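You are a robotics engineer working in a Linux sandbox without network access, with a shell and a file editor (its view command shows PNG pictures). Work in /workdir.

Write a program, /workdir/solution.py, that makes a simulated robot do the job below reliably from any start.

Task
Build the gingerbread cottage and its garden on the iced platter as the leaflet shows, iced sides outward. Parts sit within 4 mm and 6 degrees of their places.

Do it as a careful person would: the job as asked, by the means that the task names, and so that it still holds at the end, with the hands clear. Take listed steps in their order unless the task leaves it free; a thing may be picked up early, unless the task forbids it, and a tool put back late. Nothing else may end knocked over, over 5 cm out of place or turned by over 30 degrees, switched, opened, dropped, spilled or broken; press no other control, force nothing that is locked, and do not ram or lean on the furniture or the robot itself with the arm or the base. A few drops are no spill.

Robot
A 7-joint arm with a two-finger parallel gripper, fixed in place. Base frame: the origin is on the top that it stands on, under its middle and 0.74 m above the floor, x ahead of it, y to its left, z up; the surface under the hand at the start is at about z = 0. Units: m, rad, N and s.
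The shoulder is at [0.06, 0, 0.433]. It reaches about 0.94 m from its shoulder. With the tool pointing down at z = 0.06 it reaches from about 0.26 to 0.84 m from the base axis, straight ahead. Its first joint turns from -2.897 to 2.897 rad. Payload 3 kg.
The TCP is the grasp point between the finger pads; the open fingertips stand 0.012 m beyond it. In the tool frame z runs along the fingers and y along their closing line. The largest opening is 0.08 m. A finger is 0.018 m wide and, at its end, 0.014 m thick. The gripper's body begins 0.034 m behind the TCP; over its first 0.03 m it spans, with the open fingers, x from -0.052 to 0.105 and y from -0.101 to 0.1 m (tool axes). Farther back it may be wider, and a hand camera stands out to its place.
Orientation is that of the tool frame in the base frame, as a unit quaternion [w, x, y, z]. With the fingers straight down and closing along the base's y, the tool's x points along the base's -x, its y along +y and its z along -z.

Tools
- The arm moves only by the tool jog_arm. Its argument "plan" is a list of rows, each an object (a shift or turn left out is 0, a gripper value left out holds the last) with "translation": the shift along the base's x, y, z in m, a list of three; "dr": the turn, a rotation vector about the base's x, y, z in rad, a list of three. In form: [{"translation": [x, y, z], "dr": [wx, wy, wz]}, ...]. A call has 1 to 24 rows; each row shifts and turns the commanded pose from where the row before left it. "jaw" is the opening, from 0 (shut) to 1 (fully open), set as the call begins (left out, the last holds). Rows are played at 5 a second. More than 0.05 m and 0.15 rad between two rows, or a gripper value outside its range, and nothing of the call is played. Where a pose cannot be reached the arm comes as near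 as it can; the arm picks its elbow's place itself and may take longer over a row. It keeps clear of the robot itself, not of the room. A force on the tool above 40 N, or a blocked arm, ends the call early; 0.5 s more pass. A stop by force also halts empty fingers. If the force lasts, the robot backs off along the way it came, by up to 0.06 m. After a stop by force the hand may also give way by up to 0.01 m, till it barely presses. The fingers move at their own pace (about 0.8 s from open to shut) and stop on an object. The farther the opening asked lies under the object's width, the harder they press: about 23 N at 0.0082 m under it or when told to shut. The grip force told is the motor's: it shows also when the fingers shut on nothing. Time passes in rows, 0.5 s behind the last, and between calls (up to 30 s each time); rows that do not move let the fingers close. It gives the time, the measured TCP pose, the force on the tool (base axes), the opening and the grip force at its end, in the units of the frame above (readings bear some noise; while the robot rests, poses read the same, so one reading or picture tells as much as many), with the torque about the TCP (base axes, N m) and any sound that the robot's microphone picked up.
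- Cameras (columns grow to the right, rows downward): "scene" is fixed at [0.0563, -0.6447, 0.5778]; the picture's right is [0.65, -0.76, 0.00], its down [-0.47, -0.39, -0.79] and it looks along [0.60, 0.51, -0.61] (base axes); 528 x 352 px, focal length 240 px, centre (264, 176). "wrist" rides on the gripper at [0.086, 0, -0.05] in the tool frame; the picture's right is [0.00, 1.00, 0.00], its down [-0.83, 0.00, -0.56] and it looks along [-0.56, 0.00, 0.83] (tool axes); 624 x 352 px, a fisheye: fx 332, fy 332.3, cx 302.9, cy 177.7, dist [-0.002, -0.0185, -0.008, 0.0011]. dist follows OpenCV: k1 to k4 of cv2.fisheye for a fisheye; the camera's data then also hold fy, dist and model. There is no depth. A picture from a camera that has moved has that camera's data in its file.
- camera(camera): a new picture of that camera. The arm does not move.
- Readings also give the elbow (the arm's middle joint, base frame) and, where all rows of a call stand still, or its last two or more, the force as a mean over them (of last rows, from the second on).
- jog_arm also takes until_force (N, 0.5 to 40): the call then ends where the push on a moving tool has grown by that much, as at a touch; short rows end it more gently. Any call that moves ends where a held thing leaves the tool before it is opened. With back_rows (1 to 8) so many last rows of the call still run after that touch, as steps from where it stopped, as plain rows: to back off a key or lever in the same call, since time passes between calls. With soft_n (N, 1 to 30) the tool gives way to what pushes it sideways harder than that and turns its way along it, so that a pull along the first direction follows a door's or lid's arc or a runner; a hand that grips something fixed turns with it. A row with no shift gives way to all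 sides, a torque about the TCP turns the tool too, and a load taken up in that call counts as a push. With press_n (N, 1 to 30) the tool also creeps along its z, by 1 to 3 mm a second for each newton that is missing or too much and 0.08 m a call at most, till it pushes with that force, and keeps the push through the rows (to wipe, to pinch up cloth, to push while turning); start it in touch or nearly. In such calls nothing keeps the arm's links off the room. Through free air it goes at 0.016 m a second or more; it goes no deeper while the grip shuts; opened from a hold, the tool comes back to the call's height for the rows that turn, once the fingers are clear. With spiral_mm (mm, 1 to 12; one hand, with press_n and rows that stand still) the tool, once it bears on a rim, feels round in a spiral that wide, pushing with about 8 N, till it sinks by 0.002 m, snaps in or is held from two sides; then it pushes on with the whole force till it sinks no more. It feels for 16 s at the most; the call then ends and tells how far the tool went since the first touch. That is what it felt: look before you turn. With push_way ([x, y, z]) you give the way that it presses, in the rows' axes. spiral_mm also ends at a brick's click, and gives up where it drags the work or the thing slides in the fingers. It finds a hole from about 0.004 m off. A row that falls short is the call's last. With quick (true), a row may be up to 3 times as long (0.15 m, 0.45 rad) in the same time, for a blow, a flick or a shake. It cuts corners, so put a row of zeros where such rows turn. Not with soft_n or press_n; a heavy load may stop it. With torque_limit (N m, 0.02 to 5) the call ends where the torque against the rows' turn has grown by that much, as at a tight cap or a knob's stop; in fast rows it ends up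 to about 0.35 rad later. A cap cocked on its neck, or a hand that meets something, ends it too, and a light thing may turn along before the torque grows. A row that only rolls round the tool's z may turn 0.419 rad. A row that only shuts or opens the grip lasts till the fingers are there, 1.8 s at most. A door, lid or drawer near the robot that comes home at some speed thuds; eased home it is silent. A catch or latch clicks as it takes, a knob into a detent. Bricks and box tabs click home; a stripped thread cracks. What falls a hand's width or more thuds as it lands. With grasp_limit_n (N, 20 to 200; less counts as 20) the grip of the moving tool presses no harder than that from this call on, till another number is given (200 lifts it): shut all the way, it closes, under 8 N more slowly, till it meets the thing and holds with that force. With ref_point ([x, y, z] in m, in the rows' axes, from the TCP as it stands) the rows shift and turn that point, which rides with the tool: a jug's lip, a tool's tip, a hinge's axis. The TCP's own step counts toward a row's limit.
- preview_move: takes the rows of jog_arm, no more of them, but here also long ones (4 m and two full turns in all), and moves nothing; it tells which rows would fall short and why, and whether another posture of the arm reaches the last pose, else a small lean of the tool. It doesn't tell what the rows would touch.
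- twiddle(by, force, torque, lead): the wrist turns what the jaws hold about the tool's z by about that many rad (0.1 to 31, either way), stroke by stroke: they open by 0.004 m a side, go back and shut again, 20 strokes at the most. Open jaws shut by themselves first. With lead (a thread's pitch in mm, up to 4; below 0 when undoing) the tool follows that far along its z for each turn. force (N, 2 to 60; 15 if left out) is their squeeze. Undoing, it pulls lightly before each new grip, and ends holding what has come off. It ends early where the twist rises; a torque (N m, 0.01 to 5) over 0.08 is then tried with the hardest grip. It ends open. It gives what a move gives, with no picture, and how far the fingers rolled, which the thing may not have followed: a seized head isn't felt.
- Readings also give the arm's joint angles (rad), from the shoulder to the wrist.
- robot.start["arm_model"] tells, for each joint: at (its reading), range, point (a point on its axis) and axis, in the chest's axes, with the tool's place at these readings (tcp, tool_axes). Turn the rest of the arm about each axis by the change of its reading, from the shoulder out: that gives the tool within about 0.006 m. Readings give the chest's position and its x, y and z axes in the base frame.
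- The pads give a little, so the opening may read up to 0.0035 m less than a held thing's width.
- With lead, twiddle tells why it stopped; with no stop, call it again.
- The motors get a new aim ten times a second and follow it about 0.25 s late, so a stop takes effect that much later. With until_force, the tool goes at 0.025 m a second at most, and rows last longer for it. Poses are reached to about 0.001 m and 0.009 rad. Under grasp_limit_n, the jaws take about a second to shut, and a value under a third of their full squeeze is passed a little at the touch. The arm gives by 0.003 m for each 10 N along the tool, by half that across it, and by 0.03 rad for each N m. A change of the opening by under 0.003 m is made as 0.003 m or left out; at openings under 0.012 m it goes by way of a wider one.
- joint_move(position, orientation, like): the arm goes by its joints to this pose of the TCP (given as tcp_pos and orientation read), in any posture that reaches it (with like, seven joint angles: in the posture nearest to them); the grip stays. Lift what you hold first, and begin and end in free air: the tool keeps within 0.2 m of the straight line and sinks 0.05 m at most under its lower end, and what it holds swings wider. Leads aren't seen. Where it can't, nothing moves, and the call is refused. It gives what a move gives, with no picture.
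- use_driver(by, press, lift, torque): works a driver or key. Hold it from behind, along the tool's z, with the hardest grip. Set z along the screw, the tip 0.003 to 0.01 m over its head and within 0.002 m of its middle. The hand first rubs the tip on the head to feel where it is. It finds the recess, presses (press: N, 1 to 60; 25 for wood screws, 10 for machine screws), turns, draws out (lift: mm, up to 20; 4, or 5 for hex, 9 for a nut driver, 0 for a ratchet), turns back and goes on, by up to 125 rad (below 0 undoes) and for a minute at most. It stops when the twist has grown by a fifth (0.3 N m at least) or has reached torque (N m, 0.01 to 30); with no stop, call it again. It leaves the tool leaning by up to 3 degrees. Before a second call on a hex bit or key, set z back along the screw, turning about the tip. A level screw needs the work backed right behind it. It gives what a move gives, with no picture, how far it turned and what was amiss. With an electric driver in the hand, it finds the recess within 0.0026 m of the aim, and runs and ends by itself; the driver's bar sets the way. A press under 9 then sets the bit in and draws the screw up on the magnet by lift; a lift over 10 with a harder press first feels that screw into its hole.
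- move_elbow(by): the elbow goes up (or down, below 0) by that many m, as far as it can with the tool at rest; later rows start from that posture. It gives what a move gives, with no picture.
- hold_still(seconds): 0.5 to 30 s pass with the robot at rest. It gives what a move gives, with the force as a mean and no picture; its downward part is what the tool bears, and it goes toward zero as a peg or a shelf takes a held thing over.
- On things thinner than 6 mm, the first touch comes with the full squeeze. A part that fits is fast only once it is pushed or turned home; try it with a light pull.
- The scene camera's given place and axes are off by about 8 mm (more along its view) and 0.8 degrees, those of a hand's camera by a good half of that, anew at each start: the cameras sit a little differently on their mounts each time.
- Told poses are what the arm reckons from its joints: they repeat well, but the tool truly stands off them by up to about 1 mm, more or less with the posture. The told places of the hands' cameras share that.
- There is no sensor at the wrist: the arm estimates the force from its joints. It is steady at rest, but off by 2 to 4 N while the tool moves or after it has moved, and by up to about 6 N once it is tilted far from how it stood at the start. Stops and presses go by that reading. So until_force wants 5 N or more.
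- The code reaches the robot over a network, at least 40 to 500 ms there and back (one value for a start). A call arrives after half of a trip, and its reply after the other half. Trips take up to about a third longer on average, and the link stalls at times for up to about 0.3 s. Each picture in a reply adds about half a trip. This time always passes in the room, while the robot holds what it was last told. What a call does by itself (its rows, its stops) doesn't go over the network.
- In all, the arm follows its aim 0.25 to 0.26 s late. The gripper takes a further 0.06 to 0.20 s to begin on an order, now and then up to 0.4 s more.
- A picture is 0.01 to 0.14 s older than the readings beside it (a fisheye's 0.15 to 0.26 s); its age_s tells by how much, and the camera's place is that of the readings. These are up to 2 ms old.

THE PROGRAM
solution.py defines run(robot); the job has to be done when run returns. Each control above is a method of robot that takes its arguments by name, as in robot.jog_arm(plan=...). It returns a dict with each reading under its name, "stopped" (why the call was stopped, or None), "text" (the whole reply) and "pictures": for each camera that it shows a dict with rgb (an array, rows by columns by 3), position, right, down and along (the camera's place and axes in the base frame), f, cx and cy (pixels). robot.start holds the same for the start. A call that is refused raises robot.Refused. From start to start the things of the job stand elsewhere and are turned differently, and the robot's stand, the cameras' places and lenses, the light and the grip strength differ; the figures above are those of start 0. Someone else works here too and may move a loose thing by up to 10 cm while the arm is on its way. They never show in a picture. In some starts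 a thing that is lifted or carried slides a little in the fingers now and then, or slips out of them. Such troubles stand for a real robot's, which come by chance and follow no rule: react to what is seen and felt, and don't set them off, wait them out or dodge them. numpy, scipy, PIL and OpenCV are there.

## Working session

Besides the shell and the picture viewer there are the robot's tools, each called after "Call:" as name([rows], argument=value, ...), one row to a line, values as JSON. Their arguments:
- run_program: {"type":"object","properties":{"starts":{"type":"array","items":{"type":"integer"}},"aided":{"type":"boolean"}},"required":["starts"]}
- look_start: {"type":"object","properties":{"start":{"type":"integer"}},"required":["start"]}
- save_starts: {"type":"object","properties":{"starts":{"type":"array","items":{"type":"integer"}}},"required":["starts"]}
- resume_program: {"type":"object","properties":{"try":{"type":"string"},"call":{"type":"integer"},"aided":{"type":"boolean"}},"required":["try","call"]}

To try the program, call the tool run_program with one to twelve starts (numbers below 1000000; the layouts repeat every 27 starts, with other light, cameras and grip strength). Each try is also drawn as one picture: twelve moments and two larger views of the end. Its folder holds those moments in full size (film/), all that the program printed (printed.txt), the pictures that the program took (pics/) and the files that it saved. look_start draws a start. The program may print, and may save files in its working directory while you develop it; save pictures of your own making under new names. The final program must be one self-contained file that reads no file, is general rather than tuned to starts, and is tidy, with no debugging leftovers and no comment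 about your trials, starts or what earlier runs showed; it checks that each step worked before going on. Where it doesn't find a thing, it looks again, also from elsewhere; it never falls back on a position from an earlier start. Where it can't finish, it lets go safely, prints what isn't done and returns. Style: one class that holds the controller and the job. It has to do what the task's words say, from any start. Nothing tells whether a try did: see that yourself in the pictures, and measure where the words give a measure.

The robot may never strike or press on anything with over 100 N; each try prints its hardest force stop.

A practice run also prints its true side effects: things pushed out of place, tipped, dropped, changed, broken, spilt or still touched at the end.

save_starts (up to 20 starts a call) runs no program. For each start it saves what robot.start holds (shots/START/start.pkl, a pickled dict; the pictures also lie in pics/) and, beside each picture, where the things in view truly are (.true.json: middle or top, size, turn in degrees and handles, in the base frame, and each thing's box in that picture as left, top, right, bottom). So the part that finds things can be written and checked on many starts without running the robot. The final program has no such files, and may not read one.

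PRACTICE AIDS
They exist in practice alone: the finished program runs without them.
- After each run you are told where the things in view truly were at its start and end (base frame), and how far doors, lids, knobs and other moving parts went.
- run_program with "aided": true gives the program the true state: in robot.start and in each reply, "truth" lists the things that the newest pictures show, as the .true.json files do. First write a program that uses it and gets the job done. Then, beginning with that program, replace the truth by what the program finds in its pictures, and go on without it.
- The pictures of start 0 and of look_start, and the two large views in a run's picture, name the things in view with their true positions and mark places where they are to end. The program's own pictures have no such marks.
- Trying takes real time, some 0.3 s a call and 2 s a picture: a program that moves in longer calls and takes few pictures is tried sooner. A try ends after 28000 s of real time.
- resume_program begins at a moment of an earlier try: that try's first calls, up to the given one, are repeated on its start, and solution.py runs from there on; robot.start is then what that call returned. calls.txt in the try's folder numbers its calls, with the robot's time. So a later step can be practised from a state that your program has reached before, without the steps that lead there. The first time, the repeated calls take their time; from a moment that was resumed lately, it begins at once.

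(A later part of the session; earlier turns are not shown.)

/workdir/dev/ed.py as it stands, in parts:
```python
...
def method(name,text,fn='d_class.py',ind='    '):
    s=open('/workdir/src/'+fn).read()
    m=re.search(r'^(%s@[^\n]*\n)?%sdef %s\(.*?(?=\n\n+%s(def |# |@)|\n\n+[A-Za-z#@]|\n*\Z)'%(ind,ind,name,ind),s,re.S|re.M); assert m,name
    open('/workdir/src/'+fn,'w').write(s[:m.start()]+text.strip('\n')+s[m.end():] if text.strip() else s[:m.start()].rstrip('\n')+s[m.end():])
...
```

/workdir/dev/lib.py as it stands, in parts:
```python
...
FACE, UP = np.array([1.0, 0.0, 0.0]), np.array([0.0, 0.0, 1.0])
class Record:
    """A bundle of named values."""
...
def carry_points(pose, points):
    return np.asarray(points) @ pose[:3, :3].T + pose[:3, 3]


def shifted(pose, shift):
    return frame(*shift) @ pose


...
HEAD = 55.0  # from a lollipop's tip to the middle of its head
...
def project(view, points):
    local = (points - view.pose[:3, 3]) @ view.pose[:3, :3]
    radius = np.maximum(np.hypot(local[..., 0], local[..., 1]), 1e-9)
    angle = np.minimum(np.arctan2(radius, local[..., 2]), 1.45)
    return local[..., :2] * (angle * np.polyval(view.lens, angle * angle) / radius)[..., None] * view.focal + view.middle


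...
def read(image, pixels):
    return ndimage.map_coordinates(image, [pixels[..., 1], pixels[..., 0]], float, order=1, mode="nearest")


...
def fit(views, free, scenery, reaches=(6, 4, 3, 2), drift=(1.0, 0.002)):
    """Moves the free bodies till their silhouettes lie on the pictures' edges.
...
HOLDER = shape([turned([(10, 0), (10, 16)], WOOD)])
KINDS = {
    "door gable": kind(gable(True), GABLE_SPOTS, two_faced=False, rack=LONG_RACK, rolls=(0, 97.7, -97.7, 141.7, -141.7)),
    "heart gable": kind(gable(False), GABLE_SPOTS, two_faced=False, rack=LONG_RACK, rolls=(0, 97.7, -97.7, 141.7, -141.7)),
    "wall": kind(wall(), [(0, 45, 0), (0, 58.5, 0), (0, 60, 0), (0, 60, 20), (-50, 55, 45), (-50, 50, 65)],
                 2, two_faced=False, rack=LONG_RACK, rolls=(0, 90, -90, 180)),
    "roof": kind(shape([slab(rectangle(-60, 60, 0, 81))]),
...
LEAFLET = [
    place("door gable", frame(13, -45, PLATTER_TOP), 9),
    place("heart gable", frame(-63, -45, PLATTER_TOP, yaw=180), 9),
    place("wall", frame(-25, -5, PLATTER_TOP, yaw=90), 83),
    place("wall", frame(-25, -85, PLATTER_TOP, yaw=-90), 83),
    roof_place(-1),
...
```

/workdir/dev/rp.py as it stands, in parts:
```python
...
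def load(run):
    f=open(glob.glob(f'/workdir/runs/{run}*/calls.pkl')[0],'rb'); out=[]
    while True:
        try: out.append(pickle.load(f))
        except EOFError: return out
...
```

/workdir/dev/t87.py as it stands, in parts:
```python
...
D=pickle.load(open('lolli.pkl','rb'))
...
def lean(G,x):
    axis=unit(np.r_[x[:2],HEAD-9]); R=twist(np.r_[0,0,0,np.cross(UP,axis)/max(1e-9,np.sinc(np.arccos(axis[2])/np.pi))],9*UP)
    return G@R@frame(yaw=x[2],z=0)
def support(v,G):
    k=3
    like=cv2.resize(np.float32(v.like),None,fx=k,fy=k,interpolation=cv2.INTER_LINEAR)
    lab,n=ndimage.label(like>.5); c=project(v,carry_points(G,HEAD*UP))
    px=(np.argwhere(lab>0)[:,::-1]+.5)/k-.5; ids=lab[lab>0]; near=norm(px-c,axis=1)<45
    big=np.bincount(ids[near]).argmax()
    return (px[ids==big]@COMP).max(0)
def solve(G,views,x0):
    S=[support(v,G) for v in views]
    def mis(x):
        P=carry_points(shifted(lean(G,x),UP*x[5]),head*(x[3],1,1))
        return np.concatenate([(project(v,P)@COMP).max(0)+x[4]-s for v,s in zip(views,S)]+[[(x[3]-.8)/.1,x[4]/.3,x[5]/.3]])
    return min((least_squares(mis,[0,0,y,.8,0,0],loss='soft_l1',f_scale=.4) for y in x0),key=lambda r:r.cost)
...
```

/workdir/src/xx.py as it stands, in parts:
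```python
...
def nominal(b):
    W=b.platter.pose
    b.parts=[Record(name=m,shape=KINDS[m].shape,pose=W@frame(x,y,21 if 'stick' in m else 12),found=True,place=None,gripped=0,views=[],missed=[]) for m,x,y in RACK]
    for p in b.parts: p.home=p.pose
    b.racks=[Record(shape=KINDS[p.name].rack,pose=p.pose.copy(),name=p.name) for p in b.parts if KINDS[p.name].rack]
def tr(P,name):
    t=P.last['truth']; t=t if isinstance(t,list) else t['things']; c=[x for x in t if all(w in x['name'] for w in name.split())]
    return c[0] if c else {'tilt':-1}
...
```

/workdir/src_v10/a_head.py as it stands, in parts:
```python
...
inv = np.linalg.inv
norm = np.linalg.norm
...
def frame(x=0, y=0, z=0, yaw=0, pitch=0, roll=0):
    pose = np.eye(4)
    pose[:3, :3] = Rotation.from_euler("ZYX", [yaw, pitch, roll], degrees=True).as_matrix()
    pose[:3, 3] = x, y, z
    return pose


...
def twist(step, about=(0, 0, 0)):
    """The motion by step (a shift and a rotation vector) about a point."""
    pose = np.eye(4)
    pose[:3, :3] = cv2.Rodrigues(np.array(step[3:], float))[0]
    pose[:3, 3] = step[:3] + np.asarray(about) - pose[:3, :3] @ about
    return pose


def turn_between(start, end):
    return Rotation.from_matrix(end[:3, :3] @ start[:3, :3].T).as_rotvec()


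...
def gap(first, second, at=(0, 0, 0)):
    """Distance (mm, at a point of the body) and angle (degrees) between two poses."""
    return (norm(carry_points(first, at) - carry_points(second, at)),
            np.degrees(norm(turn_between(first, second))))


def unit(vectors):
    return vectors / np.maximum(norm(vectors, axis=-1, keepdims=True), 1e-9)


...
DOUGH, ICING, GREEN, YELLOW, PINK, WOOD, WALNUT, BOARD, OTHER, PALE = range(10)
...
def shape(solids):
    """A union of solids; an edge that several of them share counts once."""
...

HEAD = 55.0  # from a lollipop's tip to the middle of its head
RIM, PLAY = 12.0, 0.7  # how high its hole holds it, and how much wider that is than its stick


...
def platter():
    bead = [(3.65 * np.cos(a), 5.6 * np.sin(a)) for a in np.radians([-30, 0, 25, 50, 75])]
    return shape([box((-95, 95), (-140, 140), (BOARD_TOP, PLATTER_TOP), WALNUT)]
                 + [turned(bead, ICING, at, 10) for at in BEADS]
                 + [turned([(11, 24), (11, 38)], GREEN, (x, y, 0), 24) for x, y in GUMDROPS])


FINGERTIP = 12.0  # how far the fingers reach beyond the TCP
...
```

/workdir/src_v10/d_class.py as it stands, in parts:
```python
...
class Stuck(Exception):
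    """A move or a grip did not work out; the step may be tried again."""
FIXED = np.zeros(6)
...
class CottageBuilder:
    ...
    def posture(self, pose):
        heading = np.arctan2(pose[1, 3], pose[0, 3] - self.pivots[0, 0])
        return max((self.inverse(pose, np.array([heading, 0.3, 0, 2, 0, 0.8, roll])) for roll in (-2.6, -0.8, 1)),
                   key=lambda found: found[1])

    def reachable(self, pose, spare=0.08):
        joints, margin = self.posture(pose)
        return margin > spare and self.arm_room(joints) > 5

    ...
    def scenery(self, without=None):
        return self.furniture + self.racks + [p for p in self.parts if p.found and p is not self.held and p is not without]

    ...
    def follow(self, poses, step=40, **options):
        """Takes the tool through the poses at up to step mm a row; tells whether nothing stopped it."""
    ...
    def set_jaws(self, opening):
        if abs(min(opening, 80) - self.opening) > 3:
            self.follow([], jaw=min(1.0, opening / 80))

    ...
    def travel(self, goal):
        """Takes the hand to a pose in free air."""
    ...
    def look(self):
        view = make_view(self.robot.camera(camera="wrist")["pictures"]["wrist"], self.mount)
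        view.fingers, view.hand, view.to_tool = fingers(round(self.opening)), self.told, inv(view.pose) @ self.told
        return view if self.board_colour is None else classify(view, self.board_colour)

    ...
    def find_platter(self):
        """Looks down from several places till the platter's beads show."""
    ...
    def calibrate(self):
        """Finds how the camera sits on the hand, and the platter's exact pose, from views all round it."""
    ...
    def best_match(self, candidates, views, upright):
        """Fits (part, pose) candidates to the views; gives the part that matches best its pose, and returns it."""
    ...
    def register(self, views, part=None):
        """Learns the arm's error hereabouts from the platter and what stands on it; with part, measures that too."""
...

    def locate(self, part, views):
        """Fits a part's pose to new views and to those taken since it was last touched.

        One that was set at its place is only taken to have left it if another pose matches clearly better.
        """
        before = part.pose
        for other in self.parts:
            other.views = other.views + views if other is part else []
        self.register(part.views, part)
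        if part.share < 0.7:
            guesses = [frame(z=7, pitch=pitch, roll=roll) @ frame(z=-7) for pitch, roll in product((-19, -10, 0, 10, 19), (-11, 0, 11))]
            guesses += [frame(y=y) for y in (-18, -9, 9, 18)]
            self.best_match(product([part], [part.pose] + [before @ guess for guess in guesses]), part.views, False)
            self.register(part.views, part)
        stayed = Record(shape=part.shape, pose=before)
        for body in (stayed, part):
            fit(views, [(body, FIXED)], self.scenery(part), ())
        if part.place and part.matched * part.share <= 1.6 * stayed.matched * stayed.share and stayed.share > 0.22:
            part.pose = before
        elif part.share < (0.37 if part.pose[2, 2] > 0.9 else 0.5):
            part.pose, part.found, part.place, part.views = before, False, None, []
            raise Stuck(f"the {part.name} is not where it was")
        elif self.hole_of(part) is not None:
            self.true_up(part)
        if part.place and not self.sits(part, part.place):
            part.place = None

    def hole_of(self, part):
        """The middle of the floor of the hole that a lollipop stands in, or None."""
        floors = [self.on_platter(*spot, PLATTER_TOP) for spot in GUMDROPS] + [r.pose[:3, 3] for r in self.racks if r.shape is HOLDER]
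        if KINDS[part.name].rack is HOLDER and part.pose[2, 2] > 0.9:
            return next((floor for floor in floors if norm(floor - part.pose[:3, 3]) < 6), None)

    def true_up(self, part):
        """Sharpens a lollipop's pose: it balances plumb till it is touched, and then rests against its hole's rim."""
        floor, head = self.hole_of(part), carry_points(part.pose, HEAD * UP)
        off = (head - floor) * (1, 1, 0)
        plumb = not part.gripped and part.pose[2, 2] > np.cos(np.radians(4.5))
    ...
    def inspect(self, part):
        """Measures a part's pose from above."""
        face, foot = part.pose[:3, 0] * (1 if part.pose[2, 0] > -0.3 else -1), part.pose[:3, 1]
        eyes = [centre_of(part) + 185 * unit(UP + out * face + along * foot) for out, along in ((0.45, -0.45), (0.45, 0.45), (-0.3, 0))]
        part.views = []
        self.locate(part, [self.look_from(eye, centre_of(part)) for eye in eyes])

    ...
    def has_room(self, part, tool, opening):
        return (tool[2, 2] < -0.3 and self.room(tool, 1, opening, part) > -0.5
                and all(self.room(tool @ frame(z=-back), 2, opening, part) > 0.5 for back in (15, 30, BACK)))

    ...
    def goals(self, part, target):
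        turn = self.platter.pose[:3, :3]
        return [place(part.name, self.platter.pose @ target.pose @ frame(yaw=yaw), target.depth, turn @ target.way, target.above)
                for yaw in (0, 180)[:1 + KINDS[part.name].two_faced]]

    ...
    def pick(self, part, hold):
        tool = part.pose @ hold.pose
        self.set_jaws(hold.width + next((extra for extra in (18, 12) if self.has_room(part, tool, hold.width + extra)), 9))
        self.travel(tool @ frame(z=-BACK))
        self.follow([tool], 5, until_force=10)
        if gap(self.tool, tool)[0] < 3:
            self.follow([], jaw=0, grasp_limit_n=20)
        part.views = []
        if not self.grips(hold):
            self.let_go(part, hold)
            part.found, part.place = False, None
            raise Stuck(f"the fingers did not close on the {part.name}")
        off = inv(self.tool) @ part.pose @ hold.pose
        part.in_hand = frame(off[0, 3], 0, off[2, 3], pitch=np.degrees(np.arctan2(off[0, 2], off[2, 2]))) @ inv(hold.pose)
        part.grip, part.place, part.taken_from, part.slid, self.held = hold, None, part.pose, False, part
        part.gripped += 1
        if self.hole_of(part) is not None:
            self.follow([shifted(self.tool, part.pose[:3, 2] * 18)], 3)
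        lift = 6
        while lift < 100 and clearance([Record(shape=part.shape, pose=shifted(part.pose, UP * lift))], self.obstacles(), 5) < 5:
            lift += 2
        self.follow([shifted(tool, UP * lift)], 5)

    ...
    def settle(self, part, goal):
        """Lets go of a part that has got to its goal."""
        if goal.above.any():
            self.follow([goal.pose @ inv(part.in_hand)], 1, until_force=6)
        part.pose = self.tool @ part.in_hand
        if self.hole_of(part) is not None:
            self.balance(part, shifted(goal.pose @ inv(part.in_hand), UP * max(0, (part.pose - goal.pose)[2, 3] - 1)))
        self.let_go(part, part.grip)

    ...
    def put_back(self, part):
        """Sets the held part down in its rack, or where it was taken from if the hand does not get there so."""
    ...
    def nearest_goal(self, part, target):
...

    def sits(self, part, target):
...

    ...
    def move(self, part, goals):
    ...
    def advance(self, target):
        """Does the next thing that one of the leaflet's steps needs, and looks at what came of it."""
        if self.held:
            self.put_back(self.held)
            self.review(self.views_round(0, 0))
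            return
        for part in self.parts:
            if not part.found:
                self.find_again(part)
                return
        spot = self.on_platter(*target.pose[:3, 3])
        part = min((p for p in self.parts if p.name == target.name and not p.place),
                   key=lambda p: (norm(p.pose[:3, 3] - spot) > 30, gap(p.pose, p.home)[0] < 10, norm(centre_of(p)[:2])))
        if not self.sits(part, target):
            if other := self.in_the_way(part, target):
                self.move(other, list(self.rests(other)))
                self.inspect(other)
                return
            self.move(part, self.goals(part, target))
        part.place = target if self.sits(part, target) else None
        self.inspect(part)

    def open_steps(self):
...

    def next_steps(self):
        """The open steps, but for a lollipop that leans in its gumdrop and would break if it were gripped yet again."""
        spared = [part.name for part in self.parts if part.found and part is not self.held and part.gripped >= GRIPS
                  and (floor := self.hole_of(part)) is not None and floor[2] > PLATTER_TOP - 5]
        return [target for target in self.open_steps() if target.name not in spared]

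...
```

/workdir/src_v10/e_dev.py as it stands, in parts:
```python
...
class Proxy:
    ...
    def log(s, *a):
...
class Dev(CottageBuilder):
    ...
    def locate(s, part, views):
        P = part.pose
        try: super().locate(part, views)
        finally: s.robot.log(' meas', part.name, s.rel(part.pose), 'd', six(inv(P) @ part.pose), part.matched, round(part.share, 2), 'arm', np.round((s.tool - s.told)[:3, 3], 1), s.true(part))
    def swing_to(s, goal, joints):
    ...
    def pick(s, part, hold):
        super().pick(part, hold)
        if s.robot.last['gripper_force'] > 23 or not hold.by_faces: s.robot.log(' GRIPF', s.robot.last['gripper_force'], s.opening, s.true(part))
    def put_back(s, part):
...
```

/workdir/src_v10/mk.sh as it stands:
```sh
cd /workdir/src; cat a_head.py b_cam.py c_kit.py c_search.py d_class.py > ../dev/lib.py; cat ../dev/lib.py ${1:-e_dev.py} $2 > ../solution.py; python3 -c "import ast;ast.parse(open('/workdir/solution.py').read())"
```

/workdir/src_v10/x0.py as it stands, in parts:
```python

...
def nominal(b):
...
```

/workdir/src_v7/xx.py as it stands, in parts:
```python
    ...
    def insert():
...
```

```bash
cd /workdir; cat src/x10.py | head -50; cat src/x12.py | head -30; for r in runs/043_* runs/044_* runs/046_*; do echo $r; cut -c1-330 $r/log.txt | tail -n +2 | head -5; done
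```

```text
def run(robot):
    np.set_printoptions(suppress=True, linewidth=200); P = Proxy(robot); b = Dev(P)
    b.find_platter(); b.calibrate(); nominal(b); rng=np.random.default_rng(int(abs(b.mount[0,3])*1e4)); t0=time.time()
    for k in ('yellow lollipop','pink lollipop'): KINDS[k].grips=KINDS[k].grips[:2]
    fails=0; k=11; W=b.platter.pose; part=b.parts[k]; G=W@LEAFLET[11].pose
    def T():
        t=tr(P,part.name); return t['tilt']
    def Y():
        t=tr(P,part.name); return round((t['yaw']-np.degrees(np.arctan2(W[1,0],W[0,0]))+45)%90-45)
    def insert():
        goals=[place(part.name,G@frame(yaw=y),14) for y in (0,180)]
        hold,goal=b.plan(part,goals); b.measure(part,hold); b.pick(part,hold); o0=b.opening
        tool=lambda h: shifted(goal.pose,UP*h)@inv(part.in_hand)
        b.travel(tool(25)); b.register([b.look()]); b.follow([tool(17)],5); b.follow([tool(2)],2,until_force=10)
        b.follow([tool(-1.5)],1); b.held=None; b.follow([],jaw=(o0+2.8)/80); b.follow([])
        b.follow([],jaw=26/80); part.pose=b.tool@part.in_hand; b.follow([b.tool@frame(z=-35)],8)
        b.measure(part,hold); P.log('INSERT',T(),Y()); part.views=[]
        return hold,goal.pose@hold.pose
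    def push(start,end,R,step):
        """head goes from start to end (xy in G frame)"""
        d=unit(end-start); Rl=inv(G)@R; k=int(abs(d[1])>abs(d[0])); n=np.eye(2)[k]*np.sign(d[k])
        if k: b.set_jaws(0.5); off=-n*22+[7,0]
        else: b.set_jaws(34); off=n*(b.opening/2-3.3)
        def at(xy,z=0):
            M=Rl.copy(); M[:3,3]=np.r_[xy+off,HEAD+5+z]; return G@M
        b.travel(at(start-5*d,32)); b.follow([at(start-5*d)],8); b.follow([at(start-1.5*d)],2)
        r=[T()]
        if step<1:
            b.follow([at(end-4*d)],1); r.append(T())
        b.follow([at(end)],step); r.append(T()); e=(inv(G)@b.tool)[:2,3]-off-end
        b.follow([at(end-3*d)],.5); r.append(T()); b.follow([at(end-6*d),at(end-6*d,32)],5); r.append(T())
        return 'xy'[k],round(e@d,1),r
    def head(): return carry_points(inv(G)@part.pose,HEAD*UP)[:2]
    hold,R=insert()
    while time.time()-t0<1200 and fails<4 and P.n<1250:
        try:
            h=head(); y0=Y()
            if abs(y0)>10 or T()>25:
                hold,R=insert(); continue
            if T()<7:
                a=np.radians(rng.choice([0,90,90,180,270,270])+rng.normal(0,12)); push(h,8*np.array([np.cos(a),np.sin(a)]),R,2); H=None
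            else:
                H=float(rng.choice([2,2.8,3.6,4.4])); res=push(h,-unit(h)*H,R,.4)
            b.set_jaws(20); b.measure(part,hold); part.views=[]
            if H: P.log('TRIAL',H,*res,'| from',h.round(1),y0,'to',head().round(1),Y(),'OK' if T()<6 else '')
        except (Stuck,Dropped) as e:
            P.log('TROUBLE',repr(e)); fails+=1
            if b.held or not part.found: break

def run(robot):
    np.set_printoptions(suppress=True, linewidth=200); P = Proxy(robot); b = Dev(P)
    try: trial(P,b)
    except BaseException: P.log(traceback.format_exc())
    b.follow([shifted(b.tool,60*UP)],8); P.log('end')
def trial(P,b):
    b.find_platter(); b.calibrate(); nominal(b); W=b.platter.pose; roof=b.parts[5]; X,Y=W[:3,0],W[:3,1]
    def say(m): P.log(m, 'tool', b.rel(b.tool)[:3], 'op', round(b.opening,1), 'F', P.last.get('wrist_force'), b.true(roof))
    def refind():
        roof.pose=shifted(roof.pose,min((np.array(t['centre'])*1000-centre_of(roof) for t in P.last['truth'] if 'roof' in t['name']),key=norm))
        b.set_jaws(25); b.inspect(roof)
    def hand(at, closing, lean=np.zeros(3), opening=80):
        opts=[]
        for s in (1,-1):
            z=unit(-UP+lean); c=s*unit(closing-z*(closing@z)); T=frame(*at); T[:3,:3]=np.array([np.cross(c,z),c,z]).T
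            if b.reachable(T) and b.room(shifted(T,3*UP),3,opening,roof)>1: opts.append(T)
        return max(opts,key=lambda T:b.posture(T)[1])
    hold,_=b.plan(roof,b.goals(roof,LEAFLET[4])); b.measure(roof,hold); b.pick(roof,hold)
    pose=W@frame(105,-135,12+4)@frame(pitch=25)
    b.travel(shifted(pose,25*UP)@inv(roof.in_hand)); b.follow([pose@inv(roof.in_hand)],3); b.held=None; b.follow([],jaw=.4); b.follow([b.tool@frame(z=-60)],8)
    roof.pose=W@frame(112,-135,16,pitch=90); b.look(); refind(); say('found')
    def axes():
        return centre_of(roof), roof.pose[:3,1]*np.sign(roof.pose[:3,1]@Y), roof.pose[:3,2]*np.sign(roof.pose[:3,2]@X)
    for force,off,lean in ():
        c,y,z=axes(); at=c+off*z-y*(28 if not lean else 45); at[2]=W[2,3]+12+(13 if not lean else 16)
        T=hand(at,z,y*lean); b.follow([],jaw=1); b.travel(shifted(T,30*UP)); b.follow([shifted(T,10*UP)],4,until_force=10); b.follow([T],1,until_force=force); say(f'wedge {force} {off} {lean}')
        if gap(b.tool,T)[0]<4:
            b.follow([],jaw=0,grasp_limit_n=20); say('closed'); b.follow([shifted(T,25*UP)],3); say('lifted'); b.follow([shifted(T,1*UP)],3,until_force=10); b.follow([],jaw=1)
    for press,mv in ((1.0,-12*Y),(2.5,12*Y)):
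runs/043_start300
[40 61] AIR 7.6:7.0/0 7.3:8.1/0 7:8.3/0 7.6:6.8/0 7.3:7.3/0 7:6.8/0
[71 108] STOP jog_arm stopped in row 3: the held thing left the tool; the commanded pose is now the measured one [-0.5, 0.7, 0.5] []
[75 114] WALL 200 8.2:7.8/2 7.9:8.1/0 7.9:8.1/0 7.6:8.1/0 7.6:8.1/0 7.3:8.1/0 7.3:8.1/0 7.0:7.8/5 7.0:7.3/4(10.9/0) 6.7:7.3/2
[113 190] WALL 20 8.2:8.8/0 7.9:8.1/1 7.9:8.1/0 7.6:7.8/2 7.6:8.1/0 7.3:7.8/3 7.3:8.3/0(14.3/0) 7.0:7.5/5 7.0:8.6/0 6.7:7.3/26
[144 259] LOLLI yell 6.8/20 6.2/24 5.7/20 5.7/19 5.7/23 5.5/20 5.2/20
runs/043_start302
[39 65] AIR 7.6:7.7/0 7.3:7.6/0 7:7.9/0 7.6:7.7/0 7.3:7.6/0 7:7.0/0
[74 117] WALL 200 8.2:8.3/0 7.9:8.5/0 7.9:8.8/0 7.6:7.9/1 7.6:7.9/0 7.3:8.1/0 7.3:8.1/0 7.0:7.2/4 7.0:7.2/4 6.7:7.2/4
[109 172] WALL 20 8.2:8.5/0 7.9:8.6/0 7.9:7.9/2 7.6:8.5/0 7.6:7.9/3 7.3:7.9/0(11.2/0) 7.3:7.6/2 7.0:7.4/6 7.0:7.6/5 6.7:7.7/0
[117 188] LOLLI yell 5.0/20
[125 204] LOLLI pink 4.3/20
runs/043_start308
[39 60] AIR 7.6:6.7/0 7.3:7.4/0 7:8.6/0 7.6:7.5/0 7.3:7.0/0 7:7.8/0
[74 112] WALL 200 8.2:8.0/1 7.9:8.0/0 7.9:8.0/0 7.6:8.0/0 7.6:8.0/0 7.3:8.2/0 7.3:8.2/0 7.0:7.7/7 7.0:6.7/0 6.7:7.7/0
[114 195] WALL 20 8.2:9.3/0(10.7/0) 7.9:8.6/0 7.9:7.8/2 7.6:7.8/1 7.6:8.0/1 7.3:8.6/0 7.3:7.4/0 7.0:8.6/0 7.0:8.2/0 6.7:8.3/0
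[133 244] LOLLI yell 6.1/18 5.1/17 4.5/17
[156 285] LOLLI pink 5.8/17 5.0/16 4.5/17 4.2/18 4.0/18 3.8/19
runs/043_start311
[39 71] AIR 7.6:7.0/0 7.3:7.8/0 7:7.4/0 7.6:6.9/0 7.3:7.6/0 7:7.1/0
[74 133] WALL 200 8.2:8.4/0 7.9:8.8/0 7.9:7.8/1 7.6:8.0/0 7.6:8.0/0 7.3:8.0/0 7.3:8.0/0 7.0:7.7/6 7.0:7.0/2 6.7:6.9/3
[115 226] WALL 20 8.2:9.9/0 7.9:8.0/1 7.9:8.0/0 7.6:8.0/1 7.6:7.8/3 7.3:7.8/2 7.3:7.4/0(6.9/24) 7.0:7.1/0 7.0:7.6/0 6.7:7.1/1(8.5/0)
[133 276] LOLLI yell 5.5/23 4.6/20
runs/043_start319
[39 60] AIR 7.6:7.6/0 7.3:7.0/0 7:6.4/0 7.6:6.7/0 7.3:7.6/0 7:7.3/0
[74 116] WALL 200 8.2:8.4/0 7.9:9.0/0 7.9:7.8/1 7.6:8.1/0 7.6:8.1/0 7.3:7.3/1(12.0/0) 7.3:7.3/2 7.0:7.3/3 7.0:7.3/3 6.7:7.3/2
[102 161] STOP jog_arm stopped in row 3: the held thing left the tool; the commanded pose is now the measured one [-0.6, 1.0, 1.2] []
[109 173] WALL 20 8.2:8.7/0 7.9:8.4/0 7.9:8.1/0(10.1/0) 7.6:8.1/0 7.6:8.1/0 7.3:8.1/0 7.3:8.4/0(13.2/0) 7.0:7.6/0(9.5/0) 7.0:7.8/0(9.0/0) 6.7:7.6/0(6.7/31)
[126 203] LOLLI yell 6.7/18 5.3/19 4.8/19 4.5/20
runs/043_start321
[40 66] AIR 7.6:7.5/0 7.3:6.9/0 7:7.8/0 7.6:7.7/0 7.3:7.4/0 7:6.8/0
[75 124] WALL 200 8.2:8.3/2 7.9:8.3/0 7.9:8.6/0 7.6:7.7/2 7.6:7.9/1 7.3:7.6/0(6.8/23) 7.3:7.4/1 7.0:7.3/1 7.0:7.2/2 6.7:7.2/3
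[116 213] WALL 20 8.2:7.9/0 7.9:7.9/0 7.9:8.0/1 7.6:8.0/0 7.6:8.0/0 7.3:7.3/1 7.3:8.6/0 7.0:6.8/2 7.0:7.5/0 6.7:6.8/2
[134 260] LOLLI yell 5.8/18 5.0/21
runs/044_start302
[50 85] LOLLI yell 7.7/2>5.6/20 9.0/0>4.3/20 8.3/0>3.8/21 7.6/0>3.8/20 7.4/0>3.8/22
[100 166] LOLLI pink 6.9:7.6/0 6.7:7.6/0 6.4:5.8/0 6.2:7.4/0* 5.9:7.4/0 5.7:7.4/0 5.4:5.8/3 5.2:5.6/3* | 5.2:3.6/32* | 5.2:5.2/0 4.9:4.1/0 4.7:4.7/0
runs/044_start304
[51 101] LOLLI yell 7.9/2>7.0/21 7.8/0>7.0/22 7.8/0>7.0/22 8.0/0>7.0/21 7.6/0>7.0/23
[101 202] LOLLI pink 6.9:7.4/0 6.7:7.0/0 6.4:7.0/1 6.2:6.6/2 5.9:6.6/3 | 5.9:6.5/4 | 5.9:7.1/0 5.7:6.6/3 5.4:6.5/4 | 5.4:6.5/4 | 5.4:6.5/4 | 5.4:5.6/29 | 5.4:6.2/2 5.2:6.1/4 | 5.2:6.0/6 |
runs/044_start308
[50 79] LOLLI yell 9.1/0>6.7/20 9.1/0>6.6/19 9.3/0>6.6/18 9.1/0>6.6/19 9.1/0>6.6/19
[105 175] LOLLI pink 6.9:7.7/4 | 6.9:5.9/26* | 6.9:6.6/0* 6.7:6.7/0 6.4:6.2/3* 6.2:6.4/2 5.9:7.4/0 5.7:5.0/35 | 5.7:6.2/0* 5.4:5.6/0 5.2:5.8/0 4.9:5.4/0 4.7:5.1/0
runs/044_start319
[50 77] LOLLI yell 9.2/0>5.3/18 9.2/0>4.8/19 7.3/0>4.8/20 7.3/0>4.8/20 7.3/0>4.8/20
[99 150] LOLLI pink 6.9:5.9/22 | 6.9:7.6/0 6.7:7.3/0 6.4:6.4/0 6.2:6.2/1 5.9:7.0/0 5.7:4.5/31* | 5.7:6.2/0* 5.4:5.6/0 5.2:4.8/1 4.9:5.9/0 4.7:4.8/1
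runs/046_start302
runs/046_start308cut: runs/046_start302/log.txt: No such file or directory
cut: runs/046_start308/log.txt: No such file or directory
```

```bash
cd /workdir/dev; cat > t88.py <<'E'
exec(open('t87.py').read().split('E={}')[0])
def mk(R,hr,Rf,hf,ph=0):
    a=np.radians(np.arange(0,360,45)+ph)
    return np.array([(s*h,r*np.sin(t),HEAD+r*np.cos(t)) for s in(1,-1) for r,h in((R,hr),(Rf,hf)) for t in a])
sub=D[::4]; SS=[]
for run,pair,G,t,vs in sub:
    vs=[Record(**v) for v in vs]; SS.append((G,vs,[support(v,G) for v in vs],solve(G,vs,(0,)).x,t))
for p in [(13,2.5,12.2,3.3),(13,2.5,12.9,2.6),(13,2,11,3.3),(13,2,8,3.3),(13.5,2.5,12.7,3.3),(13.5,2,11,3.3),(14,2.5,13.2,3.3),(13.5,2.5,5,3.3),(13.5,2.5,12.7,3.3,22.5)]:
    H=mk(*p); out=[]
    for G,views,S,x0,t in SS:
        def mis(x):
            P=carry_points(shifted(lean(G,x),UP*x[5]),H*(x[3],1,1))
            return np.concatenate([(project(v,P)@COMP).max(0)+x[4]-s for v,s in zip(views,S)]+[[(x[3]-.8)/.1,x[4]/.3,x[5]/.3]])
        r=least_squares(mis,x0,loss='soft_l1',f_scale=.4); W0=np.degrees(np.arctan2(G[1,0],G[0,0]))
        out.append((r.cost,*r.x[3:],r.x[2]-((t['yaw']-W0)%180-90)))
    print(p,np.mean(out,0),np.std(out,0))
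E
time OMP_NUM_THREADS=1 python3 t88.py; cat ../src/c_search.py | head -60
```

```text
(13, 2.5, 12.2, 3.3) [18.35  0.45  1.4  -0.04  1.03] [4.41 0.36 0.75 0.31 1.1 ]
(13, 2.5, 12.9, 2.6) [19.1   0.48  1.36 -0.06  1.02] [4.33 0.37 0.77 0.29 1.28]
(13, 2, 11, 3.3) [17.57  0.54  1.46 -0.04  1.02] [4.79 0.42 0.71 0.3  1.03]
(13, 2, 8, 3.3) [18.45  0.58  1.4  -0.05  1.06] [4.52 0.45 0.75 0.29 1.2 ]
(13.5, 2.5, 12.7, 3.3) [17.33  0.49  0.31 -0.08  1.04] [4.78 0.44 0.59 0.3  1.17]
(13.5, 2, 11, 3.3) [16.78  0.61  0.37 -0.08  1.04] [5.07 0.53 0.62 0.3  1.04]
(14, 2.5, 13.2, 3.3) [18.31  0.44 -0.6  -0.12  1.  ] [4.59 0.55 0.59 0.29 1.26]
(13.5, 2.5, 5, 3.3) [18.62  0.52  0.31 -0.09  1.05] [4.91 0.44 0.6  0.28 1.38]
(13.5, 2.5, 12.7, 3.3, 22.5) [27.76  0.51  0.32 -0.08  1.1 ] [4.42 0.42 0.94 0.27 1.03]


# ---------------------------------------------------------------- searching

def spot_platter(view):
    """The platter's rough pose from the pattern of its icing beads, and how well that fits."""
    cell, count, half = 4.0, 150, 42
    white = np.float32(view.rgb.min(-1)) + 2
    white = ramp(cv2.GaussianBlur(white, (0, 0), 1) / cv2.GaussianBlur(white, (0, 0), 10), 1.2, 2).astype(np.float32)
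    steps = np.arange(-count, count + 1) * cell
    xs, ys = np.meshgrid(steps + view.pose[0, 3], steps + view.pose[1, 3], indexing="ij")
    pixels = project(view, np.stack([xs, ys, np.full_like(xs, 29)], -1))
    top_view = cv2.GaussianBlur((read(white, pixels) * in_picture(view, pixels)).astype(np.float32), (0, 0), 1)
    best = (-1, None)
    for yaw in range(0, 360, 2):
        pattern = np.zeros((2 * half + 1, 2 * half + 1), np.float32)
        np.add.at(pattern, tuple((np.round(carry_points(frame(yaw=yaw), BEADS)[:, :2] / cell).astype(int) + half).T), 1)
        pattern = cv2.GaussianBlur(pattern, (0, 0), 1.2)
        score = cv2.matchTemplate(top_view, pattern, cv2.TM_CCOEFF_NORMED)
        score *= cv2.matchTemplate(top_view, pattern, cv2.TM_CCORR) > 0.1 * pattern.sum()
        i, j = np.unravel_index(score.argmax(), score.shape)
        if score[i, j] > best[0]:
            best = (score[i, j], frame(xs[i + half, j + half], ys[i + half, j + half], 0, yaw))
    return best


def sight_platter(view, guess):
    """The platter as one view shows it, fitted from a guess at its pose."""
    seen = Record(shape=platter(), pose=guess)
    for reaches in ((14, 10, 6, 4), (6, 4, 3, 2, 2)):
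        fit([view], [(seen, [8, 8, 8, 0.02, 0.02, 0.02])], [], reaches, (0, 0))
    return seen


def board_colour_in(view, platter_pose):
    beside = [(x, y, BOARD_TOP) for x in range(-80, 81, 10) for y in (-160, 160)] + [(115, y, BOARD_TOP) for y in range(-130, 131, 10)]
    pixels = project(view, carry_points(platter_pose, beside))
    return np.array([np.median(read(view.rgb[..., k], pixels[in_picture(view, pixels)])) for k in range(3)])


def colour_masks(view):
    """Which pixels may show a part of each colour."""
    red = np.log(view.tone[..., 0] / view.tone[..., 1])
    dough = view.like[DOUGH] > 0.3
    dough |= ndimage.binary_closing(dough, np.ones((9, 9))) & (view.like[BOARD] > 0.5)
    white = (view.like[PALE] > 0.4) & (view.tone[..., 2] > 0.6) & (red < 0.27)
    masks = {DOUGH: dough, ICING: white, YELLOW: view.like[YELLOW] > 0.3, PINK: view.like[PINK] > 0.3}
    return {colour: cv2.dilate(cv2.morphologyEx(mask.astype(np.uint8), cv2.MORPH_CLOSE, np.ones((5, 5))), np.ones((2, 2)))
            for colour, mask in masks.items()}


def carve(views, known, leaflet, corner, size, cell=3.0):
    """For each colour, the cells of a box that look so from all sides and are not explained by known bodies."""
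    counts = np.ceil(np.array(size) / cell).astype(int)
    points = carry_points(np.float32(corner), np.indices(counts, np.float32).reshape(3, -1).T * cell)
    colours = (DOUGH, ICING, YELLOW, PINK)
    misses, fresh = np.zeros((2, len(colours), len(points)), np.int8)
    for view in views:
        depth, owner, shown = render(view, known + [hand_in(view)])
        backed = (owner >= 0) & (render(view, [leaflet])[0] > depth)
real	0m5.394s
user	0m4.905s
sys	0m0.577s
```

```bash
cd /workdir; cp -r src src_v11; cat dev/ed.py; sed -n 60,160p src/c_search.py; grep -n "RIM\|PLAY\|GRIPS\|gripped\|next_steps" src/*.py | grep -v "^src/x"
```

```text
import re
def sub(fn,a,b,n=1):
    s=open('/workdir/src/'+fn).read(); assert s.count(a)>=1 and (n==0 or s.count(a)==n),(s.count(a),a); open('/workdir/src/'+fn,'w').write(s.replace(a,b))
def method(name,text,fn='d_class.py',ind='    '):
    s=open('/workdir/src/'+fn).read()
    m=re.search(r'^(%s@[^\n]*\n)?%sdef %s\(.*?(?=\n\n+%s(def |# |@)|\n\n+[A-Za-z#@]|\n*\Z)'%(ind,ind,name,ind),s,re.S|re.M); assert m,name
    open('/workdir/src/'+fn,'w').write(s[:m.start()]+text.strip('\n')+s[m.end():] if text.strip() else s[:m.start()].rstrip('\n')+s[m.end():])
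def func(name,text,fn): method(name,text,fn,'')
        backed = (owner >= 0) & (render(view, [leaflet])[0] > depth)
        depth = ndimage.minimum_filter(depth, 3)
        masks = colour_masks(view)
        explained = [ndimage.binary_dilation(np.isin(shown, (colour, GREEN)) | ~backed, iterations=2) for colour in colours]
        gleam = (view.like[PALE] > 0.4) | (view.like[BOARD] > 0.5)
        gleam = (gleam & (view.tone[..., 2] > 0.8))[::2, ::2] & np.isin(shown, (BOARD, WALNUT, DOUGH))
        excused = [ndimage.binary_dilation(gleam) & (colour != ICING) for colour in colours]
        for alive in np.array_split(np.flatnonzero((misses < 2).any(0)), 16):
            pixels = project(view, points[alive])
            alive, (us, vs) = alive[in_picture(view, pixels)], np.round(pixels[in_picture(view, pixels)]).astype(int).T
            seen = norm(points[alive] - view.pose[:3, 3], axis=1) < depth[vs // 2, us // 2] + 2
            for k, colour in enumerate(colours):
                misses[k, alive] += seen & (masks[colour][vs, us] == 0) & ~excused[k][vs // 2, us // 2]
                fresh[k, alive] += seen & (masks[colour][vs, us] > 0) & ~explained[k][vs // 2, us // 2]
    full = np.float32((misses == 0) & (fresh >= 2)) + np.float32((misses == 1) & (fresh >= 4)) / 2
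    grids = [np.pad(grid.reshape(counts)[1:-2, 1:-2, 1:-2], (1, 2)) for grid in full]
    return Record(corner=corner, cell=cell, grids=dict(zip(colours, grids)))


@lru_cache(maxsize=None)
def probes(name):
    """Points in a part's middle plane: inside it, with their colours, and just outside its outline."""
    body = KINDS[name].shape
    step = 2 if len(body.solids) < 3 and KINDS[name].colour != DOUGH else 3
    points = np.array([(0, y, z) for y in np.arange(-78, 79, step) for z in np.arange(-9, 129, step)], float)
    depths = np.array([depth_inside([s], points) for s in body.solids])
    inside, outside = np.flatnonzero(depths.max(0) > 1.5), np.flatnonzero((depths.max(0) < -2.5) & (depths.max(0) > -7))
    outside = outside[points[outside, 2] > 10] if KINDS[name].rack else outside
    inside, outside = (np.random.default_rng(0).permutation(some)[:110] for some in (inside, outside))
    return points[inside], np.array([s.colour for s in body.solids])[depths.argmax(0)[inside]], points[outside]


def seek(name, hull, upright, rng, tried=()):
    """The pose in which a part fills the carved cells best, other than the tried ones: a random search that narrows down."""
    inside, colours, outside = probes(name)
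    main, centre = KINDS[name].colour, KINDS[name].shape.centre
    grids = {colour: ndimage.uniform_filter(hull.grids[colour], 2, origin=-1) for colour in np.unique(colours)}
    cells = np.argwhere(hull.grids[main] == 1) * hull.cell
    if not len(cells):
        return 0, None

    def filled(colour, points):
        index = (points / hull.cell).astype(int)
        return grids[colour][tuple(np.clip(index[..., k], 0, grids[colour].shape[k] - 1) for k in range(3))].mean(1)

    def rate(turns, places):
        at = lambda points: np.einsum("nij,pj->npi", turns, points - centre, optimize=True) + places[:, None]
        score = np.mean([filled(c, at(inside[colours == c])) for c in grids], axis=0) - filled(main, at(outside))
        for pose in (inv(hull.corner) @ pose for pose in tried):
            alike = (abs(turns[:, :, 0] @ pose[:3, 0]) > 0.95) & (turns[:, :, 2] @ pose[:3, 2] > 0.95)
            score[alike & (norm(places - carry_points(pose, centre), axis=1) < 20)] = -1
        return score

    count, free = 20000, not upright
    angles = np.c_[rng.uniform(0, 360, count), rng.choice([0, 90, -90, 45, -45], count) + rng.normal(0, 15, count),
                   rng.choice([0, 0, 0, 45, -45, 90, -90, 180], count)]
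    turns = Rotation.from_euler("ZYX", angles * (1, free, free), degrees=True)
    places = cells[rng.integers(len(cells), size=count)] - turns.apply(rng.choice(inside[colours == main], count) - centre)
    in_rack = upright and KINDS[name].rack is not None
    if in_rack:
        places[:, 2] = centre[2] + BOARD_TOP
    for spread in np.geomspace(6, 0.7, 12):
        scores = np.concatenate([rate(turns[i:i + 2000].as_matrix(), places[i:i + 2000]) for i in range(0, len(places), 2000)])
        order = np.argsort(-scores)
        distinct = order[np.sort(np.unique(np.round(places[order] / (4 * spread)), axis=0, return_index=True)[1])]
        parents = np.repeat(distinct[:50], 40)
        noise = rng.normal(0, spread, (len(parents), 6)) * [1, 1, not in_rack, free, free, 1]
        noise[::40] = 0
        turns = Rotation.from_rotvec(noise[:, 3:] / KINDS[name].shape.radius) * turns[parents]
        places = places[parents] + noise[:, :3]
    pose = frame(*places[0])
    pose[:3, :3] = turns[0].as_matrix()
    return scores.max(), hull.corner @ pose @ frame(*-centre)


def erase(hull, body, margin):
    for grid in hull.grids.values():
        cells = np.argwhere(grid > 0)
        near = depth_inside(body.shape.solids, carry_points(inv(body.pose) @ hull.corner, cells * hull.cell)) > -margin
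        grid[tuple(cells[near].T)] = 0


def iced_side(part, views, bodies):
    """+1 or -1: which face of a part shows the thin white lines."""
    inside = np.array(list(product([0], np.arange(-55, 56, 2.0), np.arange(14, 112, 2.0))))
    inside = inside[depth_inside(part.shape.solids, inside) > 3.5]
    samples = {1: [], -1: []}
    for view, side in product(views, samples):
        sight = carry_points(part.pose, inside + [4.5 * side, 0, 0]) - view.pose[:3, 3]
        pixels = project(view, view.pose[:3, 3] + sight)
        clear = cast(view.pose[:3, 3], unit(sight), bodies + [hand_in(view)])[0] > norm(sight, axis=1)
        clear &= in_picture(view, pixels) & (unit(sight) @ part.pose[:3, 0] * side < -0.2)
        blue = view.tone[..., 2]
        samples[side] += list(read(blue / cv2.morphologyEx(blue, cv2.MORPH_OPEN, np.ones((7, 7))), pixels[clear]) > 2.2)
    white = {side: (np.sum(found) + 0.03 * 100) / (len(found) + 100) for side, found in samples.items()}
    return 1 if white[1] >= white[-1] else -1
src/a_head.py:187:RIM, PLAY = 12.0, 0.7  # how high its hole holds it, and how much wider that is than its stick
src/d_class.py:17:GRIPS = 4  # how many grips a lollipop bears
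src/d_class.py:406:        self.parts = [Record(name=name, shape=sort.shape, pose=None, found=False, place=None, home=None, gripped=0, views=[], missed=[])
src/d_class.py:507:        plumb = not part.gripped and part.pose[2, 2] > np.cos(np.radians(4.5))
src/d_class.py:508:        axis = UP if plumb else unit(head - floor - RIM * UP - unit(off) * min(norm(off), PLAY))
src/d_class.py:633:        part.gripped += 1
src/d_class.py:762:    def next_steps(self):
src/d_class.py:763:        """The open steps, but for a lollipop that leans in its gumdrop and would break if it were gripped yet again."""
src/d_class.py:764:        spared = [part.name for part in self.parts if part.found and part is not self.held and part.gripped >= GRIPS
src/d_class.py:778:        while steps := self.next_steps():
src/d_class.py:784:                if not self.next_steps():
```

```bash
cd /workdir; cat > /tmp/e1.py <<'E'
import sys; sys.path.insert(0,'/workdir/dev')
from ed import *
sub('a_head.py','''HEAD = 55.0  # from a lollipop's tip to the middle of its head
RIM, PLAY = 12.0, 0.7  # how high its hole holds it, and how much wider that is than its stick
''','''HEAD, TOP = 55.0, 68.0  # from a lollipop's tip to the middle and to the top of its head
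PIVOT = 9.0  # the height in its hole about which it leans
''')
s=open('/workdir/src/c_search.py').read()
s+='''

def fit_lollipop(part, views, floor):
    """A lollipop's pose in the hole with that floor, from the outline of its head however dented; None if it isn't there."""
    head, angles, sights = part.shape.solids[0], np.radians(np.arange(0, 360, 7.5)), []
    compass = np.array([np.cos(angles), np.sin(angles)])
    for view in views:
        mask = cv2.resize(view.like[head.colour], None, fx=3, fy=3) > 0.5
        pixels, patch = (np.argwhere(mask)[:, ::-1] - 1) / 3, ndimage.label(cv2.dilate(np.uint8(mask), np.ones((5, 5))))[0][mask]
        near = patch[norm(pixels - project(view, floor + HEAD * UP), axis=1) < 70]
        if len(near) > 1500:
            sights.append((view, (pixels[patch == np.bincount(near).argmax()] @ compass).max(0)))

    def pose_of(x):
        return twist(np.r_[0, 0, 0, np.radians(x[:2]), 0], floor + PIVOT * UP) @ frame(*floor, yaw=x[2])

    def misfit(x):
        thinning, blur, lift = x[3:]
        corners = carry_points(pose_of(x), head.corners * (0.7 + thinning, 1, 1)) + lift * UP
        return np.concatenate([(project(view, corners) @ compass).max(0) + blur - extent for view, extent in sights] + [x[3:] / (0.1, 0.4, 0.3)])

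    best = min((least_squares(misfit, [0, 0, yaw, 0, 0, 0], loss="soft_l1", f_scale=0.4) for yaw in range(0, 180, 30)), key=lambda found: found.cost)
    return pose_of(best.x) if sights and np.median(abs(best.fun)) < 1.5 and norm(best.x[:2]) < 25 else None
'''
open('/workdir/src/c_search.py','w').write(s)
method('locate','''
    def locate(self, part, views):
        """Measures a part's pose in new views and in those taken since it was last touched."""
        for other in self.parts:
            other.views = other.views + views if other is part else []
        pose, floor = None, self.hole_of(part)
        if floor is not None and not self.plumb(part):
            self.register(part.views)
            pose = fit_lollipop(part, part.views, floor)
        if pose is None:
            self.refit(part, views)
        else:
            part.pose = pose
        if part.place and not self.sits(part, part.place):
            part.place = None

    def refit(self, part, views):
        """Fits a part to its views.  One that was set at its place is only taken to have left it if another pose matches clearly better."""
        before = part.pose
        self.register(part.views, part)
        if part.share < 0.7:
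            guesses = [frame(z=7, pitch=pitch, roll=roll) @ frame(z=-7) for pitch, roll in product((-19, -10, 0, 10, 19), (-11, 0, 11))]
            guesses += [frame(y=y) for y in (-18, -9, 9, 18)]
            self.best_match(product([part], [part.pose] + [before @ guess for guess in guesses]), part.views, False)
            self.register(part.views, part)
        stayed = Record(shape=part.shape, pose=before)
        for body in (stayed, part):
            fit(views, [(body, FIXED)], self.scenery(part), ())
        if part.place and part.matched * part.share <= 1.6 * stayed.matched * stayed.share and stayed.share > 0.22:
            part.pose = before
        elif part.share < (0.37 if part.pose[2, 2] > 0.9 else 0.5):
            part.pose, part.found, part.place, part.views = before, False, None, []
            raise Stuck(f"the {part.name} is not where it was")
        elif (floor := self.hole_of(part)) is not None and self.plumb(part):
            part.pose = twist(np.r_[0, 0, 0, np.cross(part.pose[:3, 2], UP)], carry_points(part.pose, HEAD * UP)) @ part.pose
            part.pose[2, 3] = floor[2]
''')
method('true_up','''
    @staticmethod
    def plumb(part):
        """Whether a lollipop still balances in its hole as it was laid out; once it leans, it leans far."""
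        return not part.gripped and part.pose[2, 2] > np.cos(np.radians(4.5))
''')
sub('d_class.py','''        if gap(self.tool, tool)[0] < 3:
            self.follow([], jaw=0, grasp_limit_n=20)
''','''        if gap(self.tool, tool)[0] < 3:
            if KINDS[part.name].rack is HOLDER and hold.by_faces and not part.gripped:  # sugar that is met at speed may break
                self.follow([], jaw=7.6 / 80)
                self.follow([])
            self.follow([], jaw=0, grasp_limit_n=20)
''')
method('balance','''
    def balance(self, seat):
        """Presses a lollipop on the floor of its hole and eases the grip, so that it stays upright."""
        self.follow([shifted(seat, -1.2 * UP)], 1)
        self.held = None
        self.follow([], jaw=(self.opening + 2.8) / 80)
        self.follow([])

    def stand_up(self, part, target):
        """Rolls a lollipop that leans in its gumdrop upright under the shut fingertips; more grips would break it.

        Its top has to go a little beyond the hole's middle.  How far is learnt from the side that it falls to.
        """
        goal = self.nearest_goal(part, target).pose
        tools = [goal @ frame(z=TOP + FINGERTIP, yaw=yaw, roll=180) for yaw in (90, -90)]
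        tools = [tool for tool in tools if self.has_room(part, tool, 1) and self.reachable(tool)]
        if not tools:
            raise Stuck(f"the fingers do not get to the {part.name}")
        tool = max(tools, key=lambda tool: self.posture(tool)[1])
        beyond, bias, side = 2.2, np.zeros(3), np.zeros(3)
        self.set_jaws(0)
        for _ in range(STROKES):
            self.travel(shifted(tool, 25 * UP))
            part.views = []
            self.locate(part, [self.look()])
            if self.sits(part, target) or self.hole_of(part) is None:
                return
            start = end = carry_points(part.pose, TOP * UP) - carry_points(goal, TOP * UP)
            start[2] = carry_points(part.pose, part.shape.corners)[:, 2].max() - goal[2, 3] - TOP
            side, last = unit(start * (1, 1, 0)) * (norm(start) > 5), side
            if side.any():
                beyond, bias = np.clip(beyond + 0.3 * side @ last, 0.5, 4), np.clip(bias - 0.3 * side * last.any(), -2, 2)
                end = bias - beyond * side
            turn = np.clip(0.8 * turn_between(self.nearest_goal(part, target).pose, part.pose)[2], -0.4, 0.4)

            def stroke(share, height):
                way = end + (start - end) * (1 - share) ** np.array([1, 1, 2])
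                return twist(np.r_[way + height * UP, 0, 0, turn * (1 - share)], tool[:3, 3]) @ tool

            self.follow([stroke(0, 12), stroke(0, 3)], 10)
            self.follow([stroke(0, 0), stroke(0, -PRESS)] + [stroke(share, -PRESS) for share in np.sin(np.linspace(0.12, np.pi / 2, 12))]
                        + [stroke(1, height) for height in (*np.linspace(-1.8, 1.8, 6), 4, 8)], 8)
''')
sub('d_class.py','self.balance(part, shifted(','self.balance(shifted(')
sub('d_class.py','''            self.move(part, self.goals(part, target))
        part.place =''','''            if (floor := self.hole_of(part)) is not None and norm(floor - spot) < 6:
                self.stand_up(part, target)
            else:
                self.move(part, self.goals(part, target))
        part.place =''')
method('next_steps','')
sub('d_class.py','self.next_steps()','self.open_steps()',2)
sub('d_class.py','GRIPS = 4  # how many grips a lollipop bears\n','STROKES = 8  # strokes that one action may take to stand a lollipop up\nPRESS = 2.5  # how far the fingertips bear down on it, for a few newtons\n')
sub('d_class.py','gripped=0,','gripped=False,')
sub('d_class.py','''        part.grip, part.place, part.taken_from, part.slid, self.held = hold, None, part.pose, False, part
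        part.gripped += 1
''','''        part.grip, part.place, part.taken_from, part.slid, part.gripped, self.held = hold, None, part.pose, False, True, part
''')
sub('e_dev.py',"part.matched, round(part.share, 2), 'arm'","getattr(part,'matched',0), round(getattr(part,'share',0), 2), 'arm'")
sub('e_dev.py',"or not hold.by_faces:","or not hold.by_faces or 'lolli' in part.name:")
E
python3 /tmp/e1.py; cat > src/x18.py <<'E'

class Lab(Dev):
    trial=None
    def T(s,part): return tr(s.robot,part.name)['tilt']
    def Y(s,part): W=s.platter.pose; return round((tr(s.robot,part.name)['yaw']-np.degrees(np.arctan2(W[1,0],W[0,0])))%180-90)
    def locate(s,part,views):
        CottageBuilder.locate(s,part,views)
        M=inv(s.platter.pose@LEAFLET[s.parts.index(part)].pose)@part.pose
        s.robot.log(' M',part.name[0],len(views),'top',carry_points(M,TOP*UP)[:2].round(1),'tilt',round(np.degrees(np.arccos(M[2,2])),1),s.T(part),'yaw',round(np.degrees(np.arctan2(M[1,1],M[0,1]))%180-90,1),s.Y(part),'arm',np.round((s.tool - s.told)[:3, 3], 1))
def run(robot):
    np.set_printoptions(suppress=True, linewidth=200); P = Proxy(robot); b = Lab(P)
    try: trial(P,b)
    except BaseException: P.log(traceback.format_exc())
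    b.follow([shifted(b.tool,60*UP)],8); P.log('end')
def trial(P,b):
    b.find_platter(); b.calibrate(); nominal(b); rng=np.random.default_rng(int(abs(b.mount[0,3])*1e4)); t0=time.time(); W=b.platter.pose
    ks=[]
    for k in (11,12):
        try: b.move(b.parts[k],b.goals(b.parts[k],LEAFLET[k])); b.inspect(b.parts[k]); ks.append(k)
        except (Stuck,Dropped) as e:
            P.log('TROUBLE',repr(e))
            if b.held: b.put_back(b.held)
    while time.time()-t0<TMAX and ks:
        for k in list(ks):
            part=b.parts[k]; G=W@LEAFLET[k].pose
            try:
                if b.sits(part,LEAFLET[k]):
                    tool=max((G@frame(z=80,yaw=y,roll=180) for y in (90,-90)),key=lambda t:b.posture(t)[1]); a=rng.uniform(0,6.3)
                    top=(carry_points(part.pose,TOP*UP)-carry_points(G,TOP*UP))*(1,1,0)
                    b.set_jaws(0); b.travel(shifted(tool,25*UP)); b.follow([shifted(tool,top+3*UP),shifted(tool,top-2*UP),shifted(tool,np.r_[8*np.cos(a),8*np.sin(a),-2]),shifted(tool,np.r_[8*np.cos(a),8*np.sin(a),5])],4); P.log('TOPPLE',part.name)
                b.stand_up(part,LEAFLET[k]); b.inspect(part); P.log('RESULT',part.name,b.sits(part,LEAFLET[k]),b.T(part),b.Y(part))
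            except (Stuck,Dropped) as e:
                P.log('TROUBLE',repr(e)); ks.remove(k)
TMAX=520
E
cat src/x0.py src/x18.py > src/xx.py; sh src/mk.sh e_dev.py xx.py; cd dev; cat > t89.py <<'E'
from rp import *
D=pickle.load(open('lolli.pkl','rb')); E=[]; t0=time.time()
for run,pair,G,t,vs in D[::6]:
    vs=[Record(**dict(v,like={YELLOW:np.float32(v['like'])})) for v in vs]; part=Record(shape=KINDS['yellow lollipop'].shape)
    P=fit_lollipop(part,vs,G[:3,3]); M=inv(G)@P; W0=np.degrees(np.arctan2(G[1,0],G[0,0]))
    print(round(np.degrees(np.arctan2(M[1,1],M[0,1]))%180-90,1),round((t['yaw']-W0)%180-90),round(np.degrees(np.arccos(M[2,2])),1),t['tilt'])
print(time.time()-t0)
E
OMP_NUM_THREADS=1 python3 t89.py
```

```text
0.8 0 0.8 0
-6.1 -7 12.8 12
-10.7 -11 13.5 13
-11.8 -13 13.7 13
-10.5 -13 11.0 11
4.5 5 16.3 16
3.7 4 16.6 16
4.4 5 16.1 16
4.1 4 16.3 16
-1.0 -4 13.5 13
-2.9 -4 13.9 13
4.8 2 12.9 13
2.1 0 13.8 13
-0.8 -2 11.2 10
-1.4 -2 16.2 16
-5.9 -6 16.3 16
-5.0 -5 15.7 15
6.2 7 16.2 15
-3.8 -4 16.3 16
2.20851731300354
```

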